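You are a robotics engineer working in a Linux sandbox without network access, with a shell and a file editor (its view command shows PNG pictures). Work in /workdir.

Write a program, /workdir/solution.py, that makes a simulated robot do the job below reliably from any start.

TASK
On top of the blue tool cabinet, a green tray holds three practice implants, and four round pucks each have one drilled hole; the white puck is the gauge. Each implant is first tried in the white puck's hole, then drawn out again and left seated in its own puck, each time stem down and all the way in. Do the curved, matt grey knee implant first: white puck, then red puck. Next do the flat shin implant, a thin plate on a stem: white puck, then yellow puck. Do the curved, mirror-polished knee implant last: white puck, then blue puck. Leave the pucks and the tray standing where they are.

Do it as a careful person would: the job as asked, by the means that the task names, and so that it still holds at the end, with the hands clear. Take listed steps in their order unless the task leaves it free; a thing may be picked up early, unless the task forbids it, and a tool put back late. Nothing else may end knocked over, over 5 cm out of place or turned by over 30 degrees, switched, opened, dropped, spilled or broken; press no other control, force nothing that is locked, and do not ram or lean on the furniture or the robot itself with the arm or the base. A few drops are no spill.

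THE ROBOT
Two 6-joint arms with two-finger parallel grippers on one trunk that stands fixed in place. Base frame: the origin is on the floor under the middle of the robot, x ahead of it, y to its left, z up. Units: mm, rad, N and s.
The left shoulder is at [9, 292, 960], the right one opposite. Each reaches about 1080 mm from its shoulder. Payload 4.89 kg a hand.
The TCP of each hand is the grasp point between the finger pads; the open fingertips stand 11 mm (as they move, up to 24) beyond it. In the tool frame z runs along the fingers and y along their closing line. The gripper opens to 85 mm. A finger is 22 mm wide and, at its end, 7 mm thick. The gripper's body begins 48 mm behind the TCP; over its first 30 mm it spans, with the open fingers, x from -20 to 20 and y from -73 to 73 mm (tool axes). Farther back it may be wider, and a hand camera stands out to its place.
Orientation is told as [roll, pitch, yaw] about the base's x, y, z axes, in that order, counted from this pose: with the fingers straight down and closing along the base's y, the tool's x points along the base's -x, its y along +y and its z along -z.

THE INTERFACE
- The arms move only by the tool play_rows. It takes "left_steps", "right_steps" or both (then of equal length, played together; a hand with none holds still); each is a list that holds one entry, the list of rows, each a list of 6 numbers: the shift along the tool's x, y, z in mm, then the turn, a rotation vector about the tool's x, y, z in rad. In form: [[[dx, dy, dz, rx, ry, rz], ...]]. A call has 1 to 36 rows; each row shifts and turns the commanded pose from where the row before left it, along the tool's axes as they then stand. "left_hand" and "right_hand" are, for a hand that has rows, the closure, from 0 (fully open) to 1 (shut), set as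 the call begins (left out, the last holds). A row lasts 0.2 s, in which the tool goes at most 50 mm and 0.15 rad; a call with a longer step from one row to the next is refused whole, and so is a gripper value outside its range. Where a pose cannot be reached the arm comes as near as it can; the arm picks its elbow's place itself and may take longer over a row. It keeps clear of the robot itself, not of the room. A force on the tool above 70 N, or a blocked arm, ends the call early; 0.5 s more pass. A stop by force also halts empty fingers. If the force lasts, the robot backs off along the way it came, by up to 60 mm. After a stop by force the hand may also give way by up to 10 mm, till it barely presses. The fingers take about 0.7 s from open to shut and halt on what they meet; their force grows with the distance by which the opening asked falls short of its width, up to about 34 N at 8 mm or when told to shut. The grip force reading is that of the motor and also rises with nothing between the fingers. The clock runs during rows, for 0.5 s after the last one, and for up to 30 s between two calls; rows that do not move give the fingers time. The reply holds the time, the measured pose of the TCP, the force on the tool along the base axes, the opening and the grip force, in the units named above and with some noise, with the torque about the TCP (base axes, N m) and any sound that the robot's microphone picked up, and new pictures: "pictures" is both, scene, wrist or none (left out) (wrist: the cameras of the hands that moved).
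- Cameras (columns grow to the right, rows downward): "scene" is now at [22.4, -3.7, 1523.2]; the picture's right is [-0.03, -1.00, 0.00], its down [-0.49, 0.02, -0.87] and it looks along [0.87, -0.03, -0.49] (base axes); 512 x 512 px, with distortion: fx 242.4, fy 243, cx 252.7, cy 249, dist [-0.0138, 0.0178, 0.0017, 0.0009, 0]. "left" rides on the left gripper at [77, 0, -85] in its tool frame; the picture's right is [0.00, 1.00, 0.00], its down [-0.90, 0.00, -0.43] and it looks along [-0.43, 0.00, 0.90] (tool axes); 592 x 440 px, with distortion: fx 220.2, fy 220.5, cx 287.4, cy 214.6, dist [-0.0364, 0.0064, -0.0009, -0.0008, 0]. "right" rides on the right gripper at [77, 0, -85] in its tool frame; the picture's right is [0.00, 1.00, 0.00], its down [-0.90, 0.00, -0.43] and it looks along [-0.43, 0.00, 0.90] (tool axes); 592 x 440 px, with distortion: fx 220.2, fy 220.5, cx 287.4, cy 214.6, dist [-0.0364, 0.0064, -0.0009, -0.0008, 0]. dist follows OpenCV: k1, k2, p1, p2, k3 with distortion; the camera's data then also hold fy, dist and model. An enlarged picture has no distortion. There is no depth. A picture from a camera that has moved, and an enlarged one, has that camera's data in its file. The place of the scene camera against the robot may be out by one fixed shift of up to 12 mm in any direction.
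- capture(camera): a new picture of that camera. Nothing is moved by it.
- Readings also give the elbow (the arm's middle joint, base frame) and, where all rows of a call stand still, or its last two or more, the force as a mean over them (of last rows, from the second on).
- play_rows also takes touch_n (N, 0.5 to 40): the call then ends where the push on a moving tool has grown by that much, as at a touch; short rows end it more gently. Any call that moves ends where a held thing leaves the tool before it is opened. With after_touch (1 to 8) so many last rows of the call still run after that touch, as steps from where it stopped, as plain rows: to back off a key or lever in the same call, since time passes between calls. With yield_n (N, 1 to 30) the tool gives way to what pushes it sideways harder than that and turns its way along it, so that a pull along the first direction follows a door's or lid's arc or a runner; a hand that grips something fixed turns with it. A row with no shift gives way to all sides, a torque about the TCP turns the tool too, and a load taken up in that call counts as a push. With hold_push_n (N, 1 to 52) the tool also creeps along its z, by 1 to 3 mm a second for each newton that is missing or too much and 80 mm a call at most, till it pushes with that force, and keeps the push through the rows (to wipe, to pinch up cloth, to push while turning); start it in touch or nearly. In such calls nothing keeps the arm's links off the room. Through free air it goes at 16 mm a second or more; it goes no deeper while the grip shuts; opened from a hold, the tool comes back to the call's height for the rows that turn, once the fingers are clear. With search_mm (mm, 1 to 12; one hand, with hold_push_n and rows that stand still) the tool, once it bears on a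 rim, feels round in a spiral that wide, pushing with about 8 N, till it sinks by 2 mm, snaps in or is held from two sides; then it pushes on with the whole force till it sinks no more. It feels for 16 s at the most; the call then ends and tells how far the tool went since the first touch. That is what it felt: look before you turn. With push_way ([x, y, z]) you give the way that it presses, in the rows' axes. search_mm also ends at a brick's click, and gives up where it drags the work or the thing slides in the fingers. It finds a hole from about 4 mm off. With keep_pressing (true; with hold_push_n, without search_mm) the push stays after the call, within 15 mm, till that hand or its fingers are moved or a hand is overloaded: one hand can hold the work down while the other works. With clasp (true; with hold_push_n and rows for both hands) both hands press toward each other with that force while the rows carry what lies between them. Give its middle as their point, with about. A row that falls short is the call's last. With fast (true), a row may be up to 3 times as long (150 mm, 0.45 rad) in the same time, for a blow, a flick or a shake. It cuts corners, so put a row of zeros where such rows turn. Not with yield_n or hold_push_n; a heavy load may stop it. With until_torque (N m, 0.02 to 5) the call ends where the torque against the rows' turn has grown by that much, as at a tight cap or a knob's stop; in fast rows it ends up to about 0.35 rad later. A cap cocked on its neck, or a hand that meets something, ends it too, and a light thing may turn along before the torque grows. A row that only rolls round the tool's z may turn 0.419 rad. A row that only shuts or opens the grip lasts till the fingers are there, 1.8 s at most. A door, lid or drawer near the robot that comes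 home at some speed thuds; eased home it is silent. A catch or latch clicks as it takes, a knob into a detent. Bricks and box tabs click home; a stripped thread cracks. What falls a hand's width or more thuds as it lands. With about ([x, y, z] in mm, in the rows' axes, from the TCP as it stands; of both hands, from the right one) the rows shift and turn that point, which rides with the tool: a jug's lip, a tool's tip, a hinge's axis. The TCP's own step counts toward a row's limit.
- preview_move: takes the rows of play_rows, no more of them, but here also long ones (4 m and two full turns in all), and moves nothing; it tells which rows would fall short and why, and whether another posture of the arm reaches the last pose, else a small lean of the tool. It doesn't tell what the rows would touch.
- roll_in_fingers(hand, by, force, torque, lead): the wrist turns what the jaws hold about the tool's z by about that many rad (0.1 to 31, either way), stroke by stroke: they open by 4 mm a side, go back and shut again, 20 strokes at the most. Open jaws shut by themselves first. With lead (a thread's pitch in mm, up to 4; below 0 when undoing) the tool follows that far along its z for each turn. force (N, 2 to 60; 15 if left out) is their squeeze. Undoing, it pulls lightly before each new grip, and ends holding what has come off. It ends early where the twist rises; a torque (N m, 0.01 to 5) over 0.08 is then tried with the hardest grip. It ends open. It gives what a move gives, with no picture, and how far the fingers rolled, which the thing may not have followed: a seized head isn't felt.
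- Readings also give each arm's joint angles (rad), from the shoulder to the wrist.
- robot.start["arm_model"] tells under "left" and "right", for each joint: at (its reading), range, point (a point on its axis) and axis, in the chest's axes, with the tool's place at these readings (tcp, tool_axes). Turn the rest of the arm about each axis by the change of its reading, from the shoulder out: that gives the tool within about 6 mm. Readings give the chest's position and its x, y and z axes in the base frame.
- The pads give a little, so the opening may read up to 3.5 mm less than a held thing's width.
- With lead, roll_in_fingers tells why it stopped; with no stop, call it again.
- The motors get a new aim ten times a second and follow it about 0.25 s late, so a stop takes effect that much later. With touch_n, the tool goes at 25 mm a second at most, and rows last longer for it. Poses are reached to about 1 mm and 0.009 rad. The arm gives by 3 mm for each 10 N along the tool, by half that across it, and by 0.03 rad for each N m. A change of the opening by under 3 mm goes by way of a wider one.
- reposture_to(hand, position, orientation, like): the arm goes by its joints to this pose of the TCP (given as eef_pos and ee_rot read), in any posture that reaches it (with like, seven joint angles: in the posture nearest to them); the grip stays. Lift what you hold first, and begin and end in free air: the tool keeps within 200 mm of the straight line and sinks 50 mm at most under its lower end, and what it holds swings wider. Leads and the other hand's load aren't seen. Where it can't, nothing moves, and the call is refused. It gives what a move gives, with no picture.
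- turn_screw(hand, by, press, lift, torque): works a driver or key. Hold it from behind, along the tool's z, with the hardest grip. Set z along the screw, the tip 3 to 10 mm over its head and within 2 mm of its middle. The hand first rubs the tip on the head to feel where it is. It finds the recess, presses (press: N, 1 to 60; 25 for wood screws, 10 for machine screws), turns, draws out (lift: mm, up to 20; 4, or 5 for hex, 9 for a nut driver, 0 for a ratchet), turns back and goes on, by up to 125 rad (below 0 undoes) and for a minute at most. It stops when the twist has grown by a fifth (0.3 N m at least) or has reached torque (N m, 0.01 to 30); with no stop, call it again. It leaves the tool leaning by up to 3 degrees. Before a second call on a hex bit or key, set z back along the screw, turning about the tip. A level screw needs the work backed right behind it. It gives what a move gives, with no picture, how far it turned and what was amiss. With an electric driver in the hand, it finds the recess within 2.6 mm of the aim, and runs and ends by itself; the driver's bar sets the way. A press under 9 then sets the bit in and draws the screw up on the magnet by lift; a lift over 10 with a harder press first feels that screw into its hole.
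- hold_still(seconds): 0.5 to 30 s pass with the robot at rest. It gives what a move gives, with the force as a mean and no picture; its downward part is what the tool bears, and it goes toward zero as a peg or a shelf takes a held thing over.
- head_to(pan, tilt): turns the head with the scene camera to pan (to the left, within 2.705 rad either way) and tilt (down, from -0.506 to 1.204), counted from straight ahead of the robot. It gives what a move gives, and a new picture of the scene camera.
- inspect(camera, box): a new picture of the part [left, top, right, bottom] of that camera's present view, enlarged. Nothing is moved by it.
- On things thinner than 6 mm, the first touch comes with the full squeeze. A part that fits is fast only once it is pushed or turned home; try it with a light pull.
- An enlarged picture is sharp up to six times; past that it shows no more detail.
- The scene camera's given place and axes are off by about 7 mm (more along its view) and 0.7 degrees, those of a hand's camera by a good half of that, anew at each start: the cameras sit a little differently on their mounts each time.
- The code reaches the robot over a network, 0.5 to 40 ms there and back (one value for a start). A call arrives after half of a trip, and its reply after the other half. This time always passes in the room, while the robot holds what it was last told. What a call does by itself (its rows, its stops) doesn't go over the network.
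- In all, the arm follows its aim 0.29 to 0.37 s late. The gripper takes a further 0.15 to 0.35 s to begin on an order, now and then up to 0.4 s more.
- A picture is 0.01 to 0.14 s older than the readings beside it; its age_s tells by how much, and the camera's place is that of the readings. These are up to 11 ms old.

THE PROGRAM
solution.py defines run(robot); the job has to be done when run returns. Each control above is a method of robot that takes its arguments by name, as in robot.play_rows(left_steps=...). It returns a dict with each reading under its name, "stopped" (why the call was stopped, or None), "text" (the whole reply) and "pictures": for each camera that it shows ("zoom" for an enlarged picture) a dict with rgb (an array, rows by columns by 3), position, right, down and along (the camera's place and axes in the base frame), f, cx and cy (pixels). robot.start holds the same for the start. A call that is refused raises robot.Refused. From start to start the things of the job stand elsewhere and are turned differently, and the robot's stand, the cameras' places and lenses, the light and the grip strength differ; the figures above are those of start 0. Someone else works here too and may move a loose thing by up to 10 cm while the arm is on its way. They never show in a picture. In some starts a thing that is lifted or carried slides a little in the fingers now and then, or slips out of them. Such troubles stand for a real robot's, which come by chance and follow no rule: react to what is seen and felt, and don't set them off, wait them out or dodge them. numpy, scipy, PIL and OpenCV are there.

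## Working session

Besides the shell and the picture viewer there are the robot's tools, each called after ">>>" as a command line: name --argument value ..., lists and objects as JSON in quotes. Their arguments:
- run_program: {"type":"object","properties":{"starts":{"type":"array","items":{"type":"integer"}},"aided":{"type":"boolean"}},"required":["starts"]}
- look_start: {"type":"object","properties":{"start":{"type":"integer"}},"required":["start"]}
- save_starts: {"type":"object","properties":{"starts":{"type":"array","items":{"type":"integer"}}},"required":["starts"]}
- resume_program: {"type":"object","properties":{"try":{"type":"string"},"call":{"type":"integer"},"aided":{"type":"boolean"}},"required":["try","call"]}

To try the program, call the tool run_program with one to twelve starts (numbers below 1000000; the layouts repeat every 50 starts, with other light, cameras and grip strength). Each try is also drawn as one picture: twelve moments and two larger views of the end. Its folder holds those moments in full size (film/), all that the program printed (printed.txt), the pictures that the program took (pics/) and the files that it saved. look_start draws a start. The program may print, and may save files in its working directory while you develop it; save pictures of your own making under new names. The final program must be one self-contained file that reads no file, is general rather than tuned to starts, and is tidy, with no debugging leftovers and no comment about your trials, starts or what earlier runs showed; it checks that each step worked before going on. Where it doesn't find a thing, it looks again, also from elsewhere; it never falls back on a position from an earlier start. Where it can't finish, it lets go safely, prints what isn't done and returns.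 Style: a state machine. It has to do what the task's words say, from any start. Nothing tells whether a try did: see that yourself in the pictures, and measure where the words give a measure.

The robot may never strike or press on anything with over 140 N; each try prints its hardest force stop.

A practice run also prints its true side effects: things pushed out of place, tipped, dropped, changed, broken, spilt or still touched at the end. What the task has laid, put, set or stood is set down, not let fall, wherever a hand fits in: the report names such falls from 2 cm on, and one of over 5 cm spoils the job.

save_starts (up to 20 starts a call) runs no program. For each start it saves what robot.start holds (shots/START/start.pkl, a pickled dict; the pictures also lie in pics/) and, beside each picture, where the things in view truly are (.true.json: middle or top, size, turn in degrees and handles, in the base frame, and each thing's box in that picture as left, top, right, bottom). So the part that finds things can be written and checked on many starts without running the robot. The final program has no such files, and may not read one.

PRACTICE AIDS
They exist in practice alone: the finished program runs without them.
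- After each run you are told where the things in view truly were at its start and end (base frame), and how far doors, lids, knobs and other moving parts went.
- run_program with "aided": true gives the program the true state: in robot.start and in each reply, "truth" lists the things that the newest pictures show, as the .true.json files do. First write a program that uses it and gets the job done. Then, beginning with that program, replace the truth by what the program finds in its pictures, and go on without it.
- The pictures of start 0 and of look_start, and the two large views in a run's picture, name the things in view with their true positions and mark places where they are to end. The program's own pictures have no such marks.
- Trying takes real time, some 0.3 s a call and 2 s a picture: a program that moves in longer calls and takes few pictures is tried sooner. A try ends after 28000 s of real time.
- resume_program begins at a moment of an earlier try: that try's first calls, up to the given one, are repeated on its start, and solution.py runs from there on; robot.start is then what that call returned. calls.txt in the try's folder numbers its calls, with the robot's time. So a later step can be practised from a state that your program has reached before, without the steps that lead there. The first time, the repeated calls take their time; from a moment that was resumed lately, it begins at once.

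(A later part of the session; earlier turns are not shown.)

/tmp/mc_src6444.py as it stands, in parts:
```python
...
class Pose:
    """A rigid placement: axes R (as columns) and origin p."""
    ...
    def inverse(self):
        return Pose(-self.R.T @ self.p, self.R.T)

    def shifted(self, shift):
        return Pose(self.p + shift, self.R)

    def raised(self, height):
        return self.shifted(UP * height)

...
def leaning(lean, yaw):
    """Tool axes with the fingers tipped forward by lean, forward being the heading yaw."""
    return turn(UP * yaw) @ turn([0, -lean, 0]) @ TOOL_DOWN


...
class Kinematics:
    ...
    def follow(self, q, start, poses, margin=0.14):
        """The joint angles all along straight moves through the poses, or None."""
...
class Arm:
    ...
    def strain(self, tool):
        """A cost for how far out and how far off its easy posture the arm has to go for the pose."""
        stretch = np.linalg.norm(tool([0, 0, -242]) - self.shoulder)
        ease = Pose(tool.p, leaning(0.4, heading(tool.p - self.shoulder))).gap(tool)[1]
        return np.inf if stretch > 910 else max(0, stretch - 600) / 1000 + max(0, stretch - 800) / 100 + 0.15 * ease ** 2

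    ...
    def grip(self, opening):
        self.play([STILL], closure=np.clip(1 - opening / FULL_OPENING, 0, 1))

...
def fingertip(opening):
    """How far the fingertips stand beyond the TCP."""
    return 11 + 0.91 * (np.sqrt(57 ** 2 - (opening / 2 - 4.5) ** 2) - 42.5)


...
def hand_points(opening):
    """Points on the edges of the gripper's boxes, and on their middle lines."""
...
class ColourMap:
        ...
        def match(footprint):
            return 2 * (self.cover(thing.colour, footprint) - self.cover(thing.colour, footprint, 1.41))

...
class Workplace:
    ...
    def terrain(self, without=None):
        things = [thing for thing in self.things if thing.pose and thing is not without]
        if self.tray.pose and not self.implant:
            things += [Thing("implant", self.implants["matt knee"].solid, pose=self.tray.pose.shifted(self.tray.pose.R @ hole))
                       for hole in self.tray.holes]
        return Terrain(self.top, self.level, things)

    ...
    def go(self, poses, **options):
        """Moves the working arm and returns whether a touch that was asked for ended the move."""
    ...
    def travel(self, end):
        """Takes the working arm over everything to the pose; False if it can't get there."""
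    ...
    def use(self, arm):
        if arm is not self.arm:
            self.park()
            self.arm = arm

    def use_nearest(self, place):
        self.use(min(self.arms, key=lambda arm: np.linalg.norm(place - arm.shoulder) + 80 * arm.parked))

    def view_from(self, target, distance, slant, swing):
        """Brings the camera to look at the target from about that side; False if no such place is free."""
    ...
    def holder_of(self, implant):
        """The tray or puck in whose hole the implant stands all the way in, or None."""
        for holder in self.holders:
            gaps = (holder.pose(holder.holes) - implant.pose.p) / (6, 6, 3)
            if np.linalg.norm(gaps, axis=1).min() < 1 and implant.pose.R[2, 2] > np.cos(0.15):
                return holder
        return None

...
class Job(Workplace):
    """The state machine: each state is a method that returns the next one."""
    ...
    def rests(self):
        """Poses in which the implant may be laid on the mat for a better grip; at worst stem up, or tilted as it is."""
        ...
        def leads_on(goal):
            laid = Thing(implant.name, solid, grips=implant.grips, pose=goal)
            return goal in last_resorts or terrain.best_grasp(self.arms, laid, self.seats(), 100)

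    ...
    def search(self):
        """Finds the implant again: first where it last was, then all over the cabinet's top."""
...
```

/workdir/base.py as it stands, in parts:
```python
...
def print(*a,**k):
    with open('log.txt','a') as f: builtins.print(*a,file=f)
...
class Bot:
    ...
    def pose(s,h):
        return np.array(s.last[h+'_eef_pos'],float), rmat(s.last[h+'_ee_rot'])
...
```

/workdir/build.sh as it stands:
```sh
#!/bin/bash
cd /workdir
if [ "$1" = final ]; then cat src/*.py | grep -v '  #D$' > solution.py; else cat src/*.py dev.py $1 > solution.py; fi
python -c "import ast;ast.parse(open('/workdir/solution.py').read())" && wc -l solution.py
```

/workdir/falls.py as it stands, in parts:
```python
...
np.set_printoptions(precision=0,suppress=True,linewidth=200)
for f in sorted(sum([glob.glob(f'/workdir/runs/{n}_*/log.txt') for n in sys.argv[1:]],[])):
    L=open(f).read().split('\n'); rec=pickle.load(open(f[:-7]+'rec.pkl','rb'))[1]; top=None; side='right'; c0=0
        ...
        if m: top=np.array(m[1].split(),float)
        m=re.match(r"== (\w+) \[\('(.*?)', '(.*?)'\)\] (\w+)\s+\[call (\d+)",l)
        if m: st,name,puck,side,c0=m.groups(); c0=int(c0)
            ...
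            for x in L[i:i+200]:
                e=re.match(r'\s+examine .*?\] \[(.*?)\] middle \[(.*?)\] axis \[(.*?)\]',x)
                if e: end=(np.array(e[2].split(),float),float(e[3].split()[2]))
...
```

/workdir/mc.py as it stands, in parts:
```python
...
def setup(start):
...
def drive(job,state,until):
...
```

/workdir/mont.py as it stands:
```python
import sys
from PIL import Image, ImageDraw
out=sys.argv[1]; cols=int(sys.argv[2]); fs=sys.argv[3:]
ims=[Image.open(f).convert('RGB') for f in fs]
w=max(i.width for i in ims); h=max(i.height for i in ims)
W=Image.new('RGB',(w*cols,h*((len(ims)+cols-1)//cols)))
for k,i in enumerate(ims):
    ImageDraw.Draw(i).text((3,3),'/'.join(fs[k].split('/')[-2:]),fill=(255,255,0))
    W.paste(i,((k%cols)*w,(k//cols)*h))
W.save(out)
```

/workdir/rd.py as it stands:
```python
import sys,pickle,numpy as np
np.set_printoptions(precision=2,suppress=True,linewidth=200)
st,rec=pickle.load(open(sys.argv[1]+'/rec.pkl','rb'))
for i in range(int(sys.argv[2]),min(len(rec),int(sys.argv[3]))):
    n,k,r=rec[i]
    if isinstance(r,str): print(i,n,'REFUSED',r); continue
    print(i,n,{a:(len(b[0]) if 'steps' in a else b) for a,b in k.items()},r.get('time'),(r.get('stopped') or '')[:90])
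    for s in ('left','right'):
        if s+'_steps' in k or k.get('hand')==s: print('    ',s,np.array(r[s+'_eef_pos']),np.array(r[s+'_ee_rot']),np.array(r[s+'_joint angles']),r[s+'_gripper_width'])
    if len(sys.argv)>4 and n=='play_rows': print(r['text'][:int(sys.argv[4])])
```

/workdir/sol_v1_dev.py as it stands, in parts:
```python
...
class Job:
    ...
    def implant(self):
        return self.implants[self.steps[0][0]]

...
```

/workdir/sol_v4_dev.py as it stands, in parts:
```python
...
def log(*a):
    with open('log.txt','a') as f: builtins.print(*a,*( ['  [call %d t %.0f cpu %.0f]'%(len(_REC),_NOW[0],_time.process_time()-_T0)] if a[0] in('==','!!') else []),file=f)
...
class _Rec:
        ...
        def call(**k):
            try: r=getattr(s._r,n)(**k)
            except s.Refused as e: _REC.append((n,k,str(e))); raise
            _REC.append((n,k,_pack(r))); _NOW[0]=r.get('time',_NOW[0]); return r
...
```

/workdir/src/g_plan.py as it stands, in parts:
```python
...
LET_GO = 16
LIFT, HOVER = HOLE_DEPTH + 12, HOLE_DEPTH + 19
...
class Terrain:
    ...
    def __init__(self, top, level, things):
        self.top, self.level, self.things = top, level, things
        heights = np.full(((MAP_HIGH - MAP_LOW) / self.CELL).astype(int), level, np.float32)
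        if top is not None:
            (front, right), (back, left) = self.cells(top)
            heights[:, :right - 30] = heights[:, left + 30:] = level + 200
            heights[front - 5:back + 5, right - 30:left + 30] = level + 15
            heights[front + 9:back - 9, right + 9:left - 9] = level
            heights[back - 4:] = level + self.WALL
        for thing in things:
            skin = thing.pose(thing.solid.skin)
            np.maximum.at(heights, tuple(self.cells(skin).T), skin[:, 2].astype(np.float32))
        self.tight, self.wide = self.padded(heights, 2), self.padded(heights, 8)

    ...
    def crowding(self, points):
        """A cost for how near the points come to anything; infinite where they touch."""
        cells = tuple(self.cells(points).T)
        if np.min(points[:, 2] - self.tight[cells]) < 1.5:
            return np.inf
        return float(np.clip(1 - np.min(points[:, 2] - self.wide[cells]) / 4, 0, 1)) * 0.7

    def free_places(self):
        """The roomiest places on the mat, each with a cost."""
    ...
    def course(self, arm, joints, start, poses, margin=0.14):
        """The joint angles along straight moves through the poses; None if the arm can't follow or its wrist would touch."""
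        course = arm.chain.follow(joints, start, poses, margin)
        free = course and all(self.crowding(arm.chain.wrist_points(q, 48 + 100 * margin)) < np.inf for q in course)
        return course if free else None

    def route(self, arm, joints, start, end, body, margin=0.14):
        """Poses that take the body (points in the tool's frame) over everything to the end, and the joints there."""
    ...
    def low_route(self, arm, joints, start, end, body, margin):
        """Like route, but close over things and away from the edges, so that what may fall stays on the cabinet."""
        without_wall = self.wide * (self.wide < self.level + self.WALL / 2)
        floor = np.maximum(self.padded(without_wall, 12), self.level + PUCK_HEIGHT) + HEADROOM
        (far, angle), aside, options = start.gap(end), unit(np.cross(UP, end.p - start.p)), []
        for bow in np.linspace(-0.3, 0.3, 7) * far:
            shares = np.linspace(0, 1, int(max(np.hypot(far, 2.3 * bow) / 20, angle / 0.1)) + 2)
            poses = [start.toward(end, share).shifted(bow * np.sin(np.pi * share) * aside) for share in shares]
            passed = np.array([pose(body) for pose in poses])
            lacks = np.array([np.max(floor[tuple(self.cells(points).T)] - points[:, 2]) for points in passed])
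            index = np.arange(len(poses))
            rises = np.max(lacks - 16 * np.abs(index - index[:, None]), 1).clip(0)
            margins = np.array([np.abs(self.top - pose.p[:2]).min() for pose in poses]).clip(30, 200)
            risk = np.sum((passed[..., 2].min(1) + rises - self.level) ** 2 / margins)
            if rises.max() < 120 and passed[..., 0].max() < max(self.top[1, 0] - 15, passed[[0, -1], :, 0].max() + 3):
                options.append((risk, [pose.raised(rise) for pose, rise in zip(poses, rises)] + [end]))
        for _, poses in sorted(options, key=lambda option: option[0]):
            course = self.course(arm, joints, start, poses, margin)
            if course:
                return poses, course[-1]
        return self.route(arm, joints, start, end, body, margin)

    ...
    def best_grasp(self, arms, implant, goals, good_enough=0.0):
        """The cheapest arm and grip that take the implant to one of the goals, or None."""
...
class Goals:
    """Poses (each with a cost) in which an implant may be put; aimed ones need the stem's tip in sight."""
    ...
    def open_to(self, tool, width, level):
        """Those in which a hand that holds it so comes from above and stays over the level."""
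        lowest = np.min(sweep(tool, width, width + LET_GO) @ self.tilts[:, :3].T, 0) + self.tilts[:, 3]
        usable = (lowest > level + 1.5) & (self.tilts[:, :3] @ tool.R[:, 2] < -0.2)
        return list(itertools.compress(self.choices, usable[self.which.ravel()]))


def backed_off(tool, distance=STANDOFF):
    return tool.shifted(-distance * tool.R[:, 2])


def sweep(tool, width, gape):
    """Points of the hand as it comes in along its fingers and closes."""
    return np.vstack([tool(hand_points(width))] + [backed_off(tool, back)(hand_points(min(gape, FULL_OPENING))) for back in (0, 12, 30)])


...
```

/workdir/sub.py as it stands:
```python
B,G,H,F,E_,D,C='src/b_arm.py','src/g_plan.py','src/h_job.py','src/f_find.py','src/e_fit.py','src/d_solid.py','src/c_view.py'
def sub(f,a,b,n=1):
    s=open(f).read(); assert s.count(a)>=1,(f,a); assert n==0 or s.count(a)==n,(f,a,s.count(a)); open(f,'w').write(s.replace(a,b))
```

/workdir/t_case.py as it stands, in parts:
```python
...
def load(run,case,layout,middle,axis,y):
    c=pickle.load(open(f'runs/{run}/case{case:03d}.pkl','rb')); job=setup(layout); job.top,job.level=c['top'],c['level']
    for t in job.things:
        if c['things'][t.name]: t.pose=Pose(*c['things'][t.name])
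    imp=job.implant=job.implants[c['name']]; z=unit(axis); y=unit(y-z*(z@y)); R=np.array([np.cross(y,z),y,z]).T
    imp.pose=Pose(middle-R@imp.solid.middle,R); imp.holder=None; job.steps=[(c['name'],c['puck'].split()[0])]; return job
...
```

```bash
cd /workdir; cat > ev.py <<'E'
# short story of a run: python ev.py RUNDIR [from_call to_call]
import sys,re,numpy as np
last={}; c=0; lo,hi=(int(sys.argv[2]),int(sys.argv[3])) if len(sys.argv)>2 else (0,9999)
for l in open(sys.argv[1]+'/log.txt'):
    l=re.sub(r'\s+',' ',l.strip()); m=re.search(r'\[call (\d+)',l); c=int(m[1]) if m else c; out=None
    m=re.match(r'refit (.*?) \[(.*?)\] (\S+)',l)
    if m and float(m[3])>0.55:
        p=np.array(m[2].split(),float)[:2]
        if m[1] in last and np.linalg.norm(p-last[m[1]])>5: out='MOVED %s %s %s'%(m[1],(p-last[m[1]]).round(),l[l.find('<'):][:6])
        last[m[1]]=p
    elif re.match(r'!!|TEST|plan|nudge|lay at|failed|stopped',l): out=re.sub(r'\[call.*','',l)
    elif l.startswith('examine') and max(map(float,re.findall(r'\] \[(.*?)\] middle',l)[0].split(',')))>0.42: out='found '+l[l.find('middle'):]
    if out and lo<=c<=hi: print(c,out[:135])
E
python ev.py runs/021_start173 60 150; echo; python ev.py runs/021_start175 | grep -v '^[0-9]* plan' | head -20; echo; python ev.py runs/021_start152 | grep -B6 -A1 'MOVED blue'
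```

```text
64 TEST DROP matt knee 23 24 [ 887. -206. 1026.]
67 !! carry test drop 
67 MOVED red puck [-67.  -4.] <37>
67 MOVED blue puck [-28. -11.] <39>
67 found middle [ 887.5 -189.8 999.5] axis [ 0.22 0.07 -0.97] y [-0.29 0.96 -0. ] <48> <49> <50>
77 plan right lay down [2.1 3.6 8.4] [-0.34 -0.58 0.74] 12 36 1.0 way [ 0.65 -0.42 -0.64]
84 lay at [804.9 78.1 990.1] [-0.38 0.92 0. ] [ 0. -0. 1.]
89 found middle [788. 114.3 989.9] axis [-0.39 0.92 0. ] y [ 0. -0. 1.] <60> <61> <62>
99 plan left direct [15.8 40.9 68.7] [ 0.32 -0.76 -0.56] 10 28 2.7 way [-0.08 -0.64 -0.77]
126 plan left direct [ 0.4 3.9 54.6] [ 0. -0.56 -0.83] 43 67 0 way [-0.01 -0.56 -0.83]
135 TEST DROP shin 15 18 [ 661. 101. 1023.]
138 !! carry test drop 
138 found middle [649.5 73.1 984.5] axis [-0.1 -0.98 -0.16] y [-0.99 0.1 -0.04] <77> <78> <79>
147 plan left lay down [28.2 23.5 49.2] [-0.84 -0.54 0. ] 5.5 23.5 1.5 way [ 0.58 0.07 -0.81]

3 MOVED yellow puck [ -6. -10.] <7>
3 MOVED white puck [-12.  -7.] <12>
3 MOVED blue puck [-10.  -6.] <14>
22 MOVED white puck [6. 2.] <20>
22 MOVED red puck [-5. -5.] <21>
22 MOVED yellow puck [4. 4.] <22>
22 MOVED tray [-6. -0.] <23>
41 stopped: stopped in row 6 (right hand): the held thing left the tool; the commanded pose is now the measured one [0.5 0.1 0.4]
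43 !! lift the matt knee has left the fingers 
43 found middle [ 578.2 -318.4 1006.6] axis [0. 0. 1.] y [-0.01 1. -0. ] <42> <43> <44>
86 TEST DROP matt knee 8 20 [ 696. -28. 1024.]
89 !! carry test drop 
89 MOVED tray [ 6. -0.] <54>
89 MOVED white puck [-9. 46.] <55>
89 found middle [622.4 -12.7 996.9] axis [-0.52 -0.08 -0.85] y [ 0.16 -0.99 0. ] <60> <61> <62>
106 lay at [573.1 23.9 989.8] [ 0.38 -0.92 0. ] [-0. 0. 1.]
111 MOVED tray [-6. -1.] <66>
111 found middle [588.5 -11.2 989.8] axis [ 0.39 -0.92 -0. ] y [ 0. -0. 1.] <71> <72> <73>
239 TEST DROP polished knee 8 11 [ 730. 111. 1024.]
242 !! carry test drop 

3 MOVED white puck [-21. -33.] <6>
3 MOVED yellow puck [-22. -33.] <7>
3 MOVED blue puck [-29. -38.] <14>
22 MOVED tray [-13. -28.] <19>
22 MOVED red puck [-19. -28.] <21>
35 plan right direct [ 0.6 0. 71.3] [ 0.43 0. -0.9 ] 60 84 0.0 way [ 0.43 -0. -0.9 ]
62 plan right direct [ 0.6 0. 71.3] [ 0.43 0. -0.9 ] 60 84 0.0 way [ 0.37 0.21 -0.9 ]
69 TEST DROP matt knee 5 22 [ 670. 123. 1023.]
72 !! carry test drop 
72 MOVED blue puck [20. 39.] <48>
72 found middle [766.4 175.8 997.9] axis [ 0.02 0.33 -0.94] y [-1. 0.04 -0. ] <56> <57> <58>
```

```bash
cd /workdir && python ev.py runs/021_start159 200 300 | head; c=$(grep -m1 '^!! lift' runs/021_start159/log.txt | sed 's/.*call \([0-9]*\).*/\1/'); python rd.py runs/021_start159 $((c-4)) $((c+1)) | cut -c1-200; echo; python ev.py runs/021_start158 60 150; echo; python ev.py runs/021_start176 40 80
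```

```text
240 !! search the polished knee is not to be found 
240 MOVED red puck [4. 6.] <159>
240 MOVED red puck [-5. -5.] <175>
287 !! search the polished knee is not to be found 
189 play_rows {'left_steps': 2} 357.8 
     left [ 496.2  160.  1050.6] [ 0.   -0.44  0.7 ] [ 0.46 -0.    0.    1.92  2.1   1.97  1.12] 85.3
190 play_rows {'left_steps': 1, 'left_hand': 1.0} 359.9 
     left [ 496.3  159.8 1050.7] [ 0.01 -0.44  0.7 ] [ 0.46 -0.    0.    1.92  2.1   1.98  1.13] 59.9
191 play_rows {'left_steps': 6} 362.6 stopped in row 6 (left hand): the held thing left the tool; the commanded pose is now the 
     left [ 496.5  160.6 1088.7] [ 0.01 -0.44  0.7 ] [ 0.46 -0.03  0.    1.85  2.    1.98  1.12] 0.0
192 play_rows {'left_steps': 6} 364.4 
     left [ 496.5  160.6 1088.7] [ 0.01 -0.44  0.7 ] [ 0.46 -0.03  0.    1.85  2.    1.98  1.12] 0.0
193 play_rows {'left_steps': 1, 'left_hand': 0.0} 366.1 
     left [ 496.5  160.6 1088.7] [ 0.01 -0.44  0.7 ] [ 0.46 -0.03  0.    1.85  2.    1.98  1.12] 85.2

64 plan right direct [ 0.7 0. 71.4] [ 0.56 0. -0.83] 60 84 0.0 way [ 0.55 -0.1 -0.83]
73 TEST DROP matt knee 10 24 [ 689. -2. 1025.]
76 !! carry test drop 
76 found middle [795.8 68.6 999.3] axis [-0.1 0.32 -0.94] y [-0.95 -0.31 -0. ] <55> <56> <57>
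85 plan right lay down [1.1 4. 8.4] [-0.17 -0.65 0.74] 12 36 1.0 way [ 0.49 0.59 -0.64]
93 lay at [760.9 58.1 990.6] [-0.38 0.92 0. ] [ 0. -0. 1.]
98 found middle [748.5 95. 989.8] axis [-0.39 0.92 0. ] y [ 0. -0. 1.] <66> <67> <68>
108 plan left direct [15.8 40.9 68.7] [ 0.32 -0.76 -0.56] 10 28 2.7 way [-0.08 -0.64 -0.77]
118 !! carry the matt knee has slid in the fingers 

43 TEST DROP matt knee 10 26 [ 700. -76. 1024.]
46 !! carry test drop 
46 found middle [ 913.7 -137.8 985.5] axis [-0.27 0.81 0.52] y [ 0.08 0.56 -0.83] <44> <45> <46>
57 !! nudge no grip took the matt knee where it lay 
57 found middle [ 913.4 -137.8 985.7] axis [-0.27 0.81 0.52] y [ 0.08 0.56 -0.83] <59> <60> <61>
69 !! nudge no grip took the matt knee where it lay 
69 found middle [ 913.7 -137.9 985.5] axis [-0.27 0.81 0.52] y [ 0.08 0.56 -0.83] <74> <75> <76>
```

```bash
cd /workdir && python ev.py runs/021_start163 160 500 | cut -c1-120
```

```text
169 plan right direct [ 0.4 -3. 55.2] [-0. 0.43 -0.9 ] 43 67 0 way [ 0. 0.44 -0.9 ]
177 TEST DROP shin 2 18 [ 633. -131. 1024.]
180 !! carry test drop 
180 found middle [733.6 -91.9 985.4] axis [ 0.01 -0.01 -1. ] y [0.83 0.55 0. ] <105> <106> <107>
189 plan right lay down [ 0. -4.2 8.4] [0. 0.68 0.74] 12 36 1.0 way [ 0.57 0.37 -0.74]
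192 !! approach the shin is not where it was 
192 found middle [763. -46. 986.1] axis [-0. -0. -1.] y [ 0.83 0.55 -0. ] <124> <125> <126>
201 plan left lay down [ 3.6 -2.1 8.4] [-0.58 0.34 0.74] 12 36 1.0 way [ 0.6 -0.3 -0.74]
209 lay at [ 805.3 185.5 1012.8] [ 0. 0. -1.] [0.38 0.92 0. ]
214 found middle [804.7 186.4 986.1] axis [ 0. 0. -1.] y [0.41 0.91 0. ] <135> <136> <137>
223 plan left lay down [ 4.2 -2.4 9.1] [-0.67 0.39 0.63] 12 36 1.0 way [ 0.78 0.08 -0.63]
231 lay at [ 805.3 185.5 1012.8] [ 0. 0. -1.] [0.38 0.92 0. ]
236 found middle [803.2 185.4 986. ] axis [ 0. 0. -1.] y [0.39 0.92 0. ] <146> <147> <148>
245 plan left lay down [ 4.2 -2.4 9.1] [-0.67 0.39 0.63] 12 36 1.0 way [ 0.77 0.09 -0.63]
253 lay at [ 805.3 185.5 1012.8] [ 0. 0. -1.] [0.38 0.92 0. ]
258 found middle [802.4 184.9 986.2] axis [ 0.01 -0. -1. ] y [0.41 0.91 0. ] <157> <158> <159>
267 plan left lay down [ 4.2 -2.4 9.1] [-0.67 0.39 0.63] 12 36 1.0 way [ 0.78 0.08 -0.62]
276 !! lay_down the shin has left the fingers 
276 found middle [801.3 183. 986. ] axis [ 0. 0. -1.] y [0.21 0.98 0. ] <167> <168> <169>
285 plan left lay down [ 3.3 -0.9 7.9] [-0.54 0.14 0.83] 12 36 1.0 way [ 0.56 0.03 -0.83]
293 lay at [ 805.4 186. 1012.8] [ 0. 0. -1.] [0. 1. 0.]
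298 found middle [803.7 187.2 986.1] axis [ 0. 0. -1.] y [0.04 1. 0. ] <178> <179> <180>
307 plan left lay down [ 2.6 -0. 7.4] [-0.43 0. 0.9 ] 12 36 1.0 way [ 0.43 -0.02 -0.9 ]
318 found middle [805. 188.9 986.2] axis [ 0. 0. -1.] y [0.03 1. 0. ] <188> <189> <190>
327 plan left lay down [ 2.6 -0. 7.4] [-0.43 0. 0.9 ] 12 36 1.0 way [ 0.43 -0.01 -0.9 ]
335 lay at [ 805.4 186. 1012.8] [ 0. 0. -1.] [0. 1. 0.]
340 found middle [803.7 184.6 986. ] axis [ 0. 0. -1.] y [-0.02 1. 0. ] <199> <200> <201>
349 plan left lay down [ 2.6 -0. 7.4] [-0.43 0. 0.9 ] 12 36 1.0 way [ 0.43 0.01 -0.9 ]
356 stopped: stopped in row 4 (left hand): the held thing left the tool; the commanded pose is now the measured one [-0.
358 !! lay_down the shin has left the fingers 
358 found middle [802.7 185.5 986. ] axis [ 0. -0. -1.] y [ 0.04 1. -0. ] <209> <210> <211>
367 plan left lay down [ 2.6 -0. 7.4] [-0.43 0. 0.9 ] 12 36 1.0 way [ 0.43 -0.02 -0.9 ]
374 lay at [ 805.4 186. 1012.8] [ 0. 0. -1.] [0. 1. 0.]
379 found middle [805.3 185.5 986.2] axis [ 0. 0. -1.] y [-0.02 1. 0. ] <220> <221> <222>
388 plan left lay down [ 2.6 -0. 7.4] [-0.43 0. 0.9 ] 12 36 1.0 way [ 0.43 0.01 -0.9 ]
395 lay at [ 805.4 186. 1012.8] [ 0. 0. -1.] [0. 1. 0.]
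400 found middle [805.8 186.3 986.1] axis [ 0.01 -0. -1. ] y [-0.01 1. -0. ] <231> <232> <233>
409 plan left lay down [ 2.6 -0. 7.4] [-0.43 0. 0.9 ] 12 36 1.0 way [ 0.43 0. -0.9 ]
417 lay at [ 805.4 186. 1012.8] [ 0. 0. -1.] [0. 1. 0.]
```

```bash
cd /workdir && ls runs/021_start176 | grep 'v04[0-9]\|v05[0-9]' | tr '\n' ' '; python mont.py pics/m1.png 3 start0/pics/000_scene.png runs/021_start176/v039*.jpg runs/021_start176/v044*.jpg runs/021_start176/v045*.jpg runs/021_start176/v046*.jpg $(ls runs/021_start158/*examine* | tail -2 | head -1); grep -h -o '"name": "[^"]*"' shots/*/pics/*.true.json | sort | uniq -c
```

```text
v040_over.jpg v041_red_puck.jpg v042_red_puck.jpg v043_red_puck.jpg v044_examine.jpg v045_examine.jpg v046_examine.jpg v047_red_puck.jpg v048_yellow_puck.jpg v049_blue_puck.jpg v050_over.jpg v051_tray.jpg v052_white_puck.jpg v053_red_puck.jpg v054_yellow_puck.jpg v055_over.jpg v056_red_puck.jpg v057_red_puck.jpg v058_red_puck.jpg v059_examine.jpg      27 "name": "big spanner"
    150 "name": "blue puck socket"
    372 "name": "carrier puck"
    150 "name": "flat shin implant"
    150 "name": "matt knee implant"
    150 "name": "polished knee implant"
    150 "name": "red puck socket"
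     15 "name": "second socket switch"
     27 "name": "socket switch"
    138 "name": "socket tray"
     96 "name": "top tool cabinet drawer"
    150 "name": "white puck socket"
    150 "name": "yellow puck socket"
```

View /workdir/pics/m1.png

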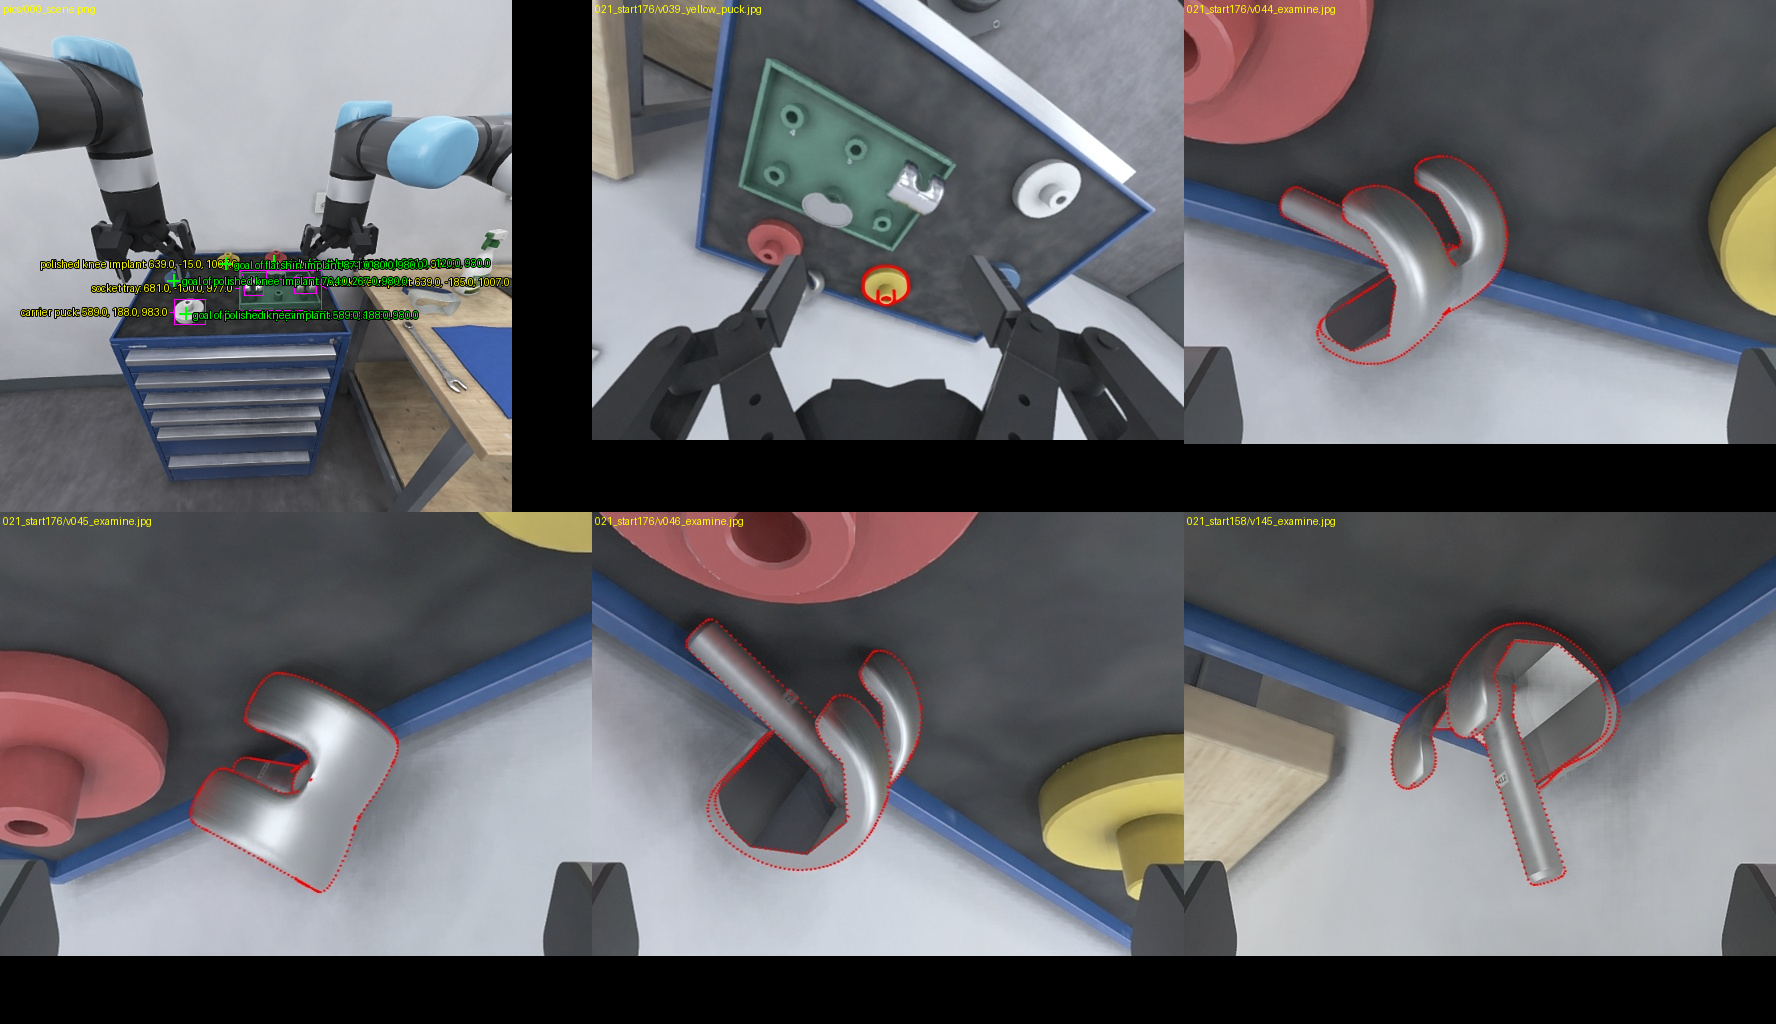

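```bash
cd /workdir && cat > e12.py <<'E'
# measures the wall behind the cabinet, and its rim, by touch (dev only)
def identify(self):
    self.use(self.arms[1]); arm=self.arm; arm.grip(0); back=self.top[1][0]; y=self.top.mean(0)[1]-120
    for z in (1120,1300):
        R=leaning(1.0,0); p=Pose(np.r_[back-50,y,z]-fingertip(0)*R[:,2],R); ok=self.travel(p)
        met=self.go(p.shifted((100,0,0)),step=2,touch_n=3); P=arm.pose(hand_points(0))
        print('wall',ok,met,'behind back edge',round(P[:,0].max()-back,1),'force',arm.force,'top',self.top.ravel()); self.go(p,step=20)
    for x in (back-6,back-16):
        R=leaning(0.5,0); p=Pose(np.r_[x,y,1010]-fingertip(0)*R[:,2],R); self.go([p.shifted((-40,0,130)),p],step=20)
        met=self.go(p.raised(-55),step=2,touch_n=3); P=arm.pose(hand_points(0)); print('rim',met,P[P[:,2].argmin()]-(back,0,self.level),arm.force); self.go([p,p.shifted((-40,0,130))],step=20)
    self.steps.clear(); return self.finish
Job.identify=identify
E
./build.sh e12.py; grep -h -o '"name": "socket switch"[^}]*' shots/*/pics/*.true.json | head -2; cat src/f_find.py | sed -n '/def cabinet/,/^    def /p'
```

```text
1747 solution.py
"name": "socket switch", "centre": [886.0, -385.0, 1217.0], "handles": [[883.0, -385.0, 1210.0]], "moves": "turns", "axis": [0.0, -1.0, 0.0], "pivot": [887.0, -385.0, 1217.0], "now": -7.0, "shut_open": [-7.0, 7.0]
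"name": "socket switch", "centre": [886.0, -385.0, 1217.0], "handles": [[883.0, -385.0, 1210.0]], "moves": "turns", "axis": [0.0, -1.0, 0.0], "pivot": [887.0, -385.0, 1217.0], "now": -7.0, "shut_open": [-7.0, 7.0]
    def cabinet(self):
        """The low and high corner of the cabinet's top, a dark mat inside a blue rim; None if it isn't seen."""
        corners = np.array(list(itertools.product((-0.5, 0.5), repeat=2))) * CABINET_SIZE
        inner, edge, outer = (self.cover("blue", corners, scale) * scale ** 2 for scale in (0.96, 1, 1.04))
        score = (edge - inner - 0.5 * (outer - edge)) / 0.08 * self.cover("dark", corners)
        return self.peak(score)[:2] + corners[[0, 3]] if score.max() > 0.05 else None

    def likely_poses(self, thing, top):
```

>>> run_program --starts '[104]'

```text
start 104: the program ran to its end; ended at 106 s after 40 calls; force stops 0; side effects: none; picture: runs/022_start104/film.png
truly, at the start (base frame, mm): matt knee implant middle [528.0, -317.0, 1007.0], turned 90.0 degrees; white puck socket top [588.0, 39.0, 980.0], turned 101.0 degrees; red puck socket top [739.0, -275.0, 980.0], turned -1.0 degrees; flat shin implant middle [614.0, -232.0, 994.0], turned 90.0 degrees; yellow puck socket top [726.0, -43.0, 980.0], turned 76.0 degrees; polished knee implant middle [528.0, -147.0, 1007.0], turned 90.0 degrees; blue puck socket top [631.0, 178.0, 980.0], turned 10.0 degrees; carrier puck middle [588.0, 39.0, 983.0], turned 101.0 degrees; carrier puck middle [631.0, 178.0, 983.0], turned 10.0 degrees; socket tray middle [570.0, -232.0, 977.0], turned 90.0 degrees; top tool cabinet drawer middle [560.0, -50.0, 863.0], slid to 0.0 (shut 0.0, open 375.0); carrier puck middle [726.0, -43.0, 983.0], turned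 76.0 degrees; carrier puck middle [739.0, -275.0, 983.0], turned -1.0 degrees; socket switch middle [886.0, -435.0, 1217.0], turned to -7.0 degrees (shut -7.0, open 7.0)
truly, at the end (base frame, mm): matt knee implant middle [528.0, -317.0, 1007.0], turned 90.0 degrees; white puck socket top [588.0, 39.0, 980.0], turned 101.0 degrees; red puck socket top [739.0, -275.0, 980.0], turned -1.0 degrees; flat shin implant middle [614.0, -232.0, 994.0], turned 90.0 degrees; yellow puck socket top [726.0, -43.0, 980.0], turned 76.0 degrees; polished knee implant middle [528.0, -147.0, 1007.0], turned 90.0 degrees; blue puck socket top [631.0, 178.0, 980.0], turned 10.0 degrees; big spanner middle [430.0, -640.0, 885.0], turned -178.0 degrees
truly, parts that move: top tool cabinet drawer slides from 0 (shut) to 375 (open) mm: 0 at the start, 0 to 0 on the way, 0 at the end; socket switch turns from -7 (shut) to 7 (open) degrees: -7 at the start, -7 to -7 on the way, -7 at the end; second tool cabinet drawer slides from 0 (shut) to 375 (open) mm: 0 at the start, 0 to 0 on the way, 0 at the end; third tool cabinet drawer slides from 0 (shut) to 375 (open) mm: 0 at the start, 0 to 0 on the way, 0 at the end; second socket switch turns from -7 (shut) to 7 (open) degrees: 7 at the start, 7 to 7 on the way, 7 at the end
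wall True True behind back edge 16.9 force [-0.6 -0.8  0.4] top [ 427. -403.  883.  277.]
wall True True behind back edge 17.0 force [-0.2  0.   0.1] top [ 427. -403.  883.  277.]
rim True [ -13.957 -189.304    1.864] [-0.1 -0.3  1.1]
rim True [ -21.957 -189.804   -0.036] [-0.3  0.1  1.6]
```

```bash
cd /workdir; python - <<'E'
from sub import *
sub(G,'''            heights[front + 9:back - 9, right + 9:left - 9] = level
            heights[back - 4:] = level + self.WALL
''','''            heights[front + 9:back - 7, right + 9:left - 9] = level
            heights[back + 4:] = heights[back - 4:, :right + 5] = heights[back - 4:, left - 5:] = level + self.WALL
''')
sub(G,"max(self.top[1, 0] - 15, passed","max(self.top[1, 0] - 5, passed")
E
grep -h '^   examine' runs/021_start158/log.txt | tail -1; ls runs/021_start158/case* | tail -1;  ls runs/021_start176/case* | head -1; ls runs/021_start163/case* | sed -n '6,7p'
cat > t_case2.py <<'E'
from t_case import *
import glob,re,mc,builtins
mc.print=lambda *a:None
def real(run,k):
    ex=[l for l in open(f'runs/{run}/log.txt') if l.startswith('   examine')][k]; n=int(re.search(r'<(\d+)>',ex)[1])
    case=max(c for c in (int(f.split('case')[-1][:-4]) for f in glob.glob(f'runs/{run}/case*')) if c<n)
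    m,a,y=(np.array(re.search(w+r' \[(.*?)\]',ex)[1].split(),float) for w in ('middle','axis',' y'))
    lay=int(run.split('start')[1])%50; job=load(run,case,lay if setup(lay) else 0,m,a,y); job.rng=np.random.default_rng(0)
    for i in job.implants.values():
        if i is not job.implant: i.holder=Job.holder_of(job,i)
    job.use_nearest(m); job.view_from(m,230,.7,1.1); return job
if __name__=='__main__':
    for run,k in (('021_start158',-1),('021_start176',0),('021_start163',-3),('021_start158',1),('019_start113',5)):
        job=real(run,k); t=time.time(); m=job.implant.middle; print(run,m,job.implant.pose.R[:,2],drive(job,job.plan,0),len(job.steps),round(time.time()-t),flush=True)
E
timeout 570 python t_case2.py
```

```text
   examine [ 904.    -297.     975.696] [0.66] middle [ 904.5 -300.9  999. ] axis [-0.33 -0.02 -0.94] y [ 0.06 -1.   -0.  ] <144> <145> <146>
runs/021_start158/case143.pkl
runs/021_start176/case040.pkl
runs/021_start163/case134.pkl
runs/021_start163/case145.pkl
021_start158 [ 904.5 -300.9  999. ] [-0.33 -0.02 -0.94] ['r-lay12', 'r57'] 0 15
021_start176 [ 913.7 -137.8  985.5] [-0.27  0.81  0.52] ['!nudge:no grip took the matt ', 'r-lay10', 'r57'] 0 26
021_start163 [802.7 185.5 986. ] [ 0. -0. -1.] ['l-lay12', 'l-lay12', 'l-lay12', 'l-lay12', 'l-lay12', 'l-lay12', 'l-lay12', 'l-lay12', 'l-lay12', 'l-lay12'] 1 368
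021_start158 [748.5  95.  989.8] [-0.39  0.92  0.  ] ['l10'] 0 3
019_start113 [703.3 135.4 989.5] [-0.71 -0.7   0.  ] ['l10'] 0 6
```

```bash
cd /workdir && cat > t_shin.py <<'E'
from t_case2 import *
job=real('021_start163',-3); imp=job.implant; T=job.terrain(imp); print('top',job.top.ravel(),'places',[(round(c,2),p[:2]) for c,p in T.free_places()], imp.pose.R[:,1])
goals=job.rests(); proper=Goals([c for c in goals.choices if c[0]<4],False,goals.leads_on)
n=0; stats={}
for g in imp.grips:
    way=imp.pose.R@g.tool.R[:,2]
    if way[2]<-0.2 and g.is_free and T.crowding(sweep(imp.pose@g.tool,g.width,g.gape))<np.inf:
        o=proper.open_to(g.tool,g.width,job.level)
        if o:
            pose=imp.pose@g.tool; ok=[]
            for arm in job.arms:
                w=arm.strain(pose)<np.inf and T.route(arm,arm.joints,arm.pose,backed_off(pose),hand_points(g.gape)); c=w and T.course(arm,w[1],backed_off(pose),[pose,pose.raised(LIFT)])
                c2=w and arm.chain.follow(w[1],backed_off(pose),[pose,pose.raised(LIFT)])
                ok.append('ok' if c else 'wrist' if c2 else 'ik' if w else 'route')
            stats.setdefault((g.width,round(way[2],2),tuple(ok)),[]).append(len(o))
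for k,v in sorted(stats.items()): print(k,len(v),max(v))
t=time.time(); print(T.best_grasp(job.arms,imp,proper,0.4),time.time()-t)
E
timeout 500 python t_shin.py
```

```text
top [ 478. -352.  934.  328.] places [(0.0, array([808., 188.])), (np.float32(0.34), array([ 754., -250.])), (np.float32(0.38), array([ 838., -254.])), (np.float32(0.44), array([732., 156.]))] [0.04 1.   0.  ]
(12, np.float64(-0.9), ('ok', 'ik')) 2 64
(12, np.float64(-0.9), ('ok', 'ok')) 2 64
(12, np.float64(-0.9), ('ok', 'route')) 6 64
(12, np.float64(-0.9), ('wrist', 'route')) 4 64
(12, np.float64(-0.83), ('ok', 'ok')) 5 64
(12, np.float64(-0.83), ('route', 'ok')) 6 64
(12, np.float64(-0.83), ('route', 'route')) 6 64
(12, np.float64(-0.83), ('wrist', 'ok')) 6 128
(12, np.float64(-0.74), ('ok', 'ok')) 6 64
(12, np.float64(-0.74), ('route', 'ik')) 4 64
(12, np.float64(-0.74), ('route', 'ok')) 11 128
(12, np.float64(-0.63), ('ok', 'ok')) 4 64
(12, np.float64(-0.63), ('ok', 'wrist')) 4 64
(12, np.float64(-0.63), ('route', 'ok')) 8 128
(12, np.float64(-0.5), ('route', 'wrist')) 6 128
(12, np.float64(-0.5), ('wrist', 'route')) 6 64
(12, np.float64(-0.37), ('route', 'route')) 8 64Traceback (most recent call last):
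  File "/workdir/t_shin.py", line 17, in <module>
    t=time.time(); print(T.best_grasp(job.arms,imp,proper,0.4),time.time()-t)
                         ~~~~~~~~~~~~^^^^^^^^^^^^^^^^^^^^^^^^^
  File "/tmp/mc_src7246.py", line 1049, in best_grasp
    found = self.best_goal(arm, course[-1], pose.raised(LIFT), grip.tool, grip.width, goals, body, limit - cost + least)
  File "/tmp/mc_src7246.py", line 1026, in best_goal
    if way and self.course(arm, way[1], end.raised(HOVER), [end, backed_off(end)]) and goals.leads_on(goal):
                                                                                       ~~~~~~~~~~~~~~^^^^^^
  File "/tmp/mc_src7246.py", line 1487, in leads_on
    return goal in last_resorts or terrain.best_grasp(self.arms, laid, self.seats(), 100)
                                                                       ~~~~~~~~~~^^
  File "/tmp/mc_src7246.py", line 1470, in seats
    return Goals([(0.0, upright(self.puck.pose(self.puck.holes[0]), yaw)) for yaw in np.arange(36) * np.pi / 18], True)
                                ^^^^^^^^^^^^^^
AttributeError: 'NoneType' object has no attribute 'pose'
```

```bash
cd /workdir && cat > t_shin.py <<'E'
from t_case2 import *
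import collections
job=real('021_start163',-3); imp=job.implant; job.puck=job.pucks['white']; T=job.terrain(imp)
goals=job.rests(); proper=Goals([c for c in goals.choices if c[0]<4],False,goals.leads_on); why=collections.Counter(); t=time.time()
for g in imp.grips:
    way=imp.pose.R@g.tool.R[:,2]
    if way[2]<-0.2 and g.is_free and T.crowding(sweep(imp.pose@g.tool,g.width,g.gape))<np.inf and time.time()-t<400:
        o=proper.open_to(g.tool,g.width,job.level); pose=imp.pose@g.tool
        for arm in job.arms if o else ():
            w=arm.strain(pose)<np.inf and T.route(arm,arm.joints,arm.pose,backed_off(pose),hand_points(g.gape)); c=w and T.course(arm,w[1],backed_off(pose),[pose,pose.raised(LIFT)])
            if not c: continue
            body=np.vstack([hand_points(g.width),g.tool.inverse()(imp.solid.skin[::5])]); res=[]
            for cost,goal in sorted(o,key=lambda a:a[0]+arm.strain(a[1]@g.tool))[:12]:
                end=goal@g.tool
                if T.crowding(sweep(end,g.width,g.width+LET_GO))==np.inf: res.append('c'); continue
                w2=T.route(arm,c[-1],pose.raised(LIFT),end.raised(HOVER),body)
                if not w2: res.append('r'); continue
                if not arm.chain.follow(w2[1],end.raised(HOVER),[end,backed_off(end)]): res.append('i'); continue
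                if not T.course(arm,w2[1],end.raised(HOVER),[end,backed_off(end)]): res.append('w'); continue
                res.append('K' if goals.leads_on(goal) else 'l')
            why[(arm.side[0],round(float(way[2]),2),round(float((o[0][1].R@g.tool.R[:,2])[2]),2),''.join(res))]+=1
for k,v in sorted(why.items())[:40]: print(k,v)
E
timeout 560 python t_shin.py
```

```text
('l', -0.9, -0.47, 'ccccccrccccc') 2
('l', -0.9, -0.47, 'ccrcccrccccr') 2
('l', -0.9, -0.47, 'rcrrrcrccccc') 2
('l', -0.9, -0.46, 'ccwrrcccrwcc') 4
('l', -0.83, -0.58, 'ccccccccccrc') 2
('l', -0.83, -0.58, 'crcllrcrrlwc') 2
('l', -0.83, -0.58, 'irclwrrrrlwc') 1
('l', -0.74, -0.69, 'crccclrclrcc') 2
('l', -0.74, -0.69, 'lllrllrrwcll') 2
('l', -0.74, -0.69, 'lllrllrwwclr') 1
('l', -0.74, -0.69, 'rrrcclwclrcc') 1
('l', -0.63, -0.78, 'llllllwwrwKl') 2
('l', -0.63, -0.78, 'lllllwlwwrwl') 2
('l', -0.63, -0.78, 'wrllcwwwwrrl') 2
('l', -0.63, -0.78, 'wrllrwwwwrcl') 2
('r', -0.9, -0.46, 'cccccccccccc') 2
('r', -0.83, -0.6, 'ccccccccccrw') 2
('r', -0.83, -0.6, 'ccccccccccwc') 2
('r', -0.83, -0.6, 'cwcccwcccwcc') 6
('r', -0.83, -0.58, 'ccccccrccccc') 2
('r', -0.83, -0.58, 'cccccwlccccc') 1
('r', -0.83, -0.58, 'ccccwccccccc') 2
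('r', -0.83, -0.43, 'cccccccccccc') 2
('r', -0.74, -0.71, 'cccccccclrcl') 2
('r', -0.74, -0.71, 'cccccccrcccl') 2
('r', -0.74, -0.71, 'cclcclcrccrc') 1
('r', -0.74, -0.71, 'lcccclcccccc') 2
('r', -0.74, -0.71, 'lcccclcrcccc') 2
('r', -0.74, -0.69, 'cccccclclclc') 2
('r', -0.74, -0.69, 'cccccrlccllc') 1
('r', -0.74, -0.69, 'ccrrccrccccc') 1
('r', -0.74, -0.69, 'clcccwcccccr') 1
('r', -0.74, -0.69, 'clccllwccccr') 2
('r', -0.74, -0.56, 'cccccccccccc') 1
('r', -0.63, -0.81, 'cccccrccccll') 2
('r', -0.63, -0.81, 'cclcrclccrll') 2
('r', -0.63, -0.78, 'cccccrcrllcr') 2
('r', -0.63, -0.78, 'cclllccrcllr') 2
('r', -0.63, -0.78, 'ccrcclcllcrl') 2
('r', -0.63, -0.67, 'lccccwcccclc') 2
```

```bash
cd /workdir && cat > grips.py <<'E'
import glob,re,collections,sys
S=collections.defaultdict(collections.Counter)
for f in sorted(glob.glob('runs/0[12][0-9]_*/log.txt')):
    if int(f[5:8])<int(sys.argv[1]): continue
    key=None; seen=set()
    for n,l in enumerate(open(f)):
        if n>1500: break
        m=re.match(r"== \w+ \[\('(\w+)",l)
        if m: name='shin' if m[1]=='shin' else 'knee'
        m=re.match(r'\s+plan \w+ (direct|lay down) \[.*?\] \[.*?\] (\S+)',l)
        if m: key=[m[1],m[2]]
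        if l.startswith('== lift') and key: key=(name,*key[-2:]); S[key]['n']+=1
        m=re.match(r'!! (lift|carry|align|insert|lay_down|release) (.*?)  ',l)
        if m and 'test' not in l: S[key][m[1]+':'+('left' if 'left the' in l else 'slid' if 'slid' in l else m[2][-20:])]+=1
for k,v in sorted(S.items()): print(k,dict(v))
E
python grips.py 14
```

```text
('knee', 'direct', '10') {'n': 7, 'carry:slid': 3, 'lift:left': 1, 'insert:left': 1, 'align:slid': 1}
('knee', 'direct', '57') {'n': 40}
('knee', 'direct', '60') {'n': 176, 'carry:left': 5, 'insert:enter the white puck': 1, 'release:ed in the white puck': 1, 'lift:left': 3, 'carry:slid': 1}
('knee', 'lay down', '12') {'n': 37, 'lay_down:left': 3, 'lift:left': 1}
('knee', 'lay down', '57') {'n': 1}
('shin', 'direct', '43') {'n': 77, 'carry:left': 2, 'lift:left': 2}
('shin', 'direct', '69') {'n': 11, 'lift:left': 1}
('shin', 'lay down', '12') {'n': 19, 'lay_down:left': 4}
('shin', 'lay down', '5.5') {'n': 3}
('shin', 'lay down', '69') {'n': 1}
```

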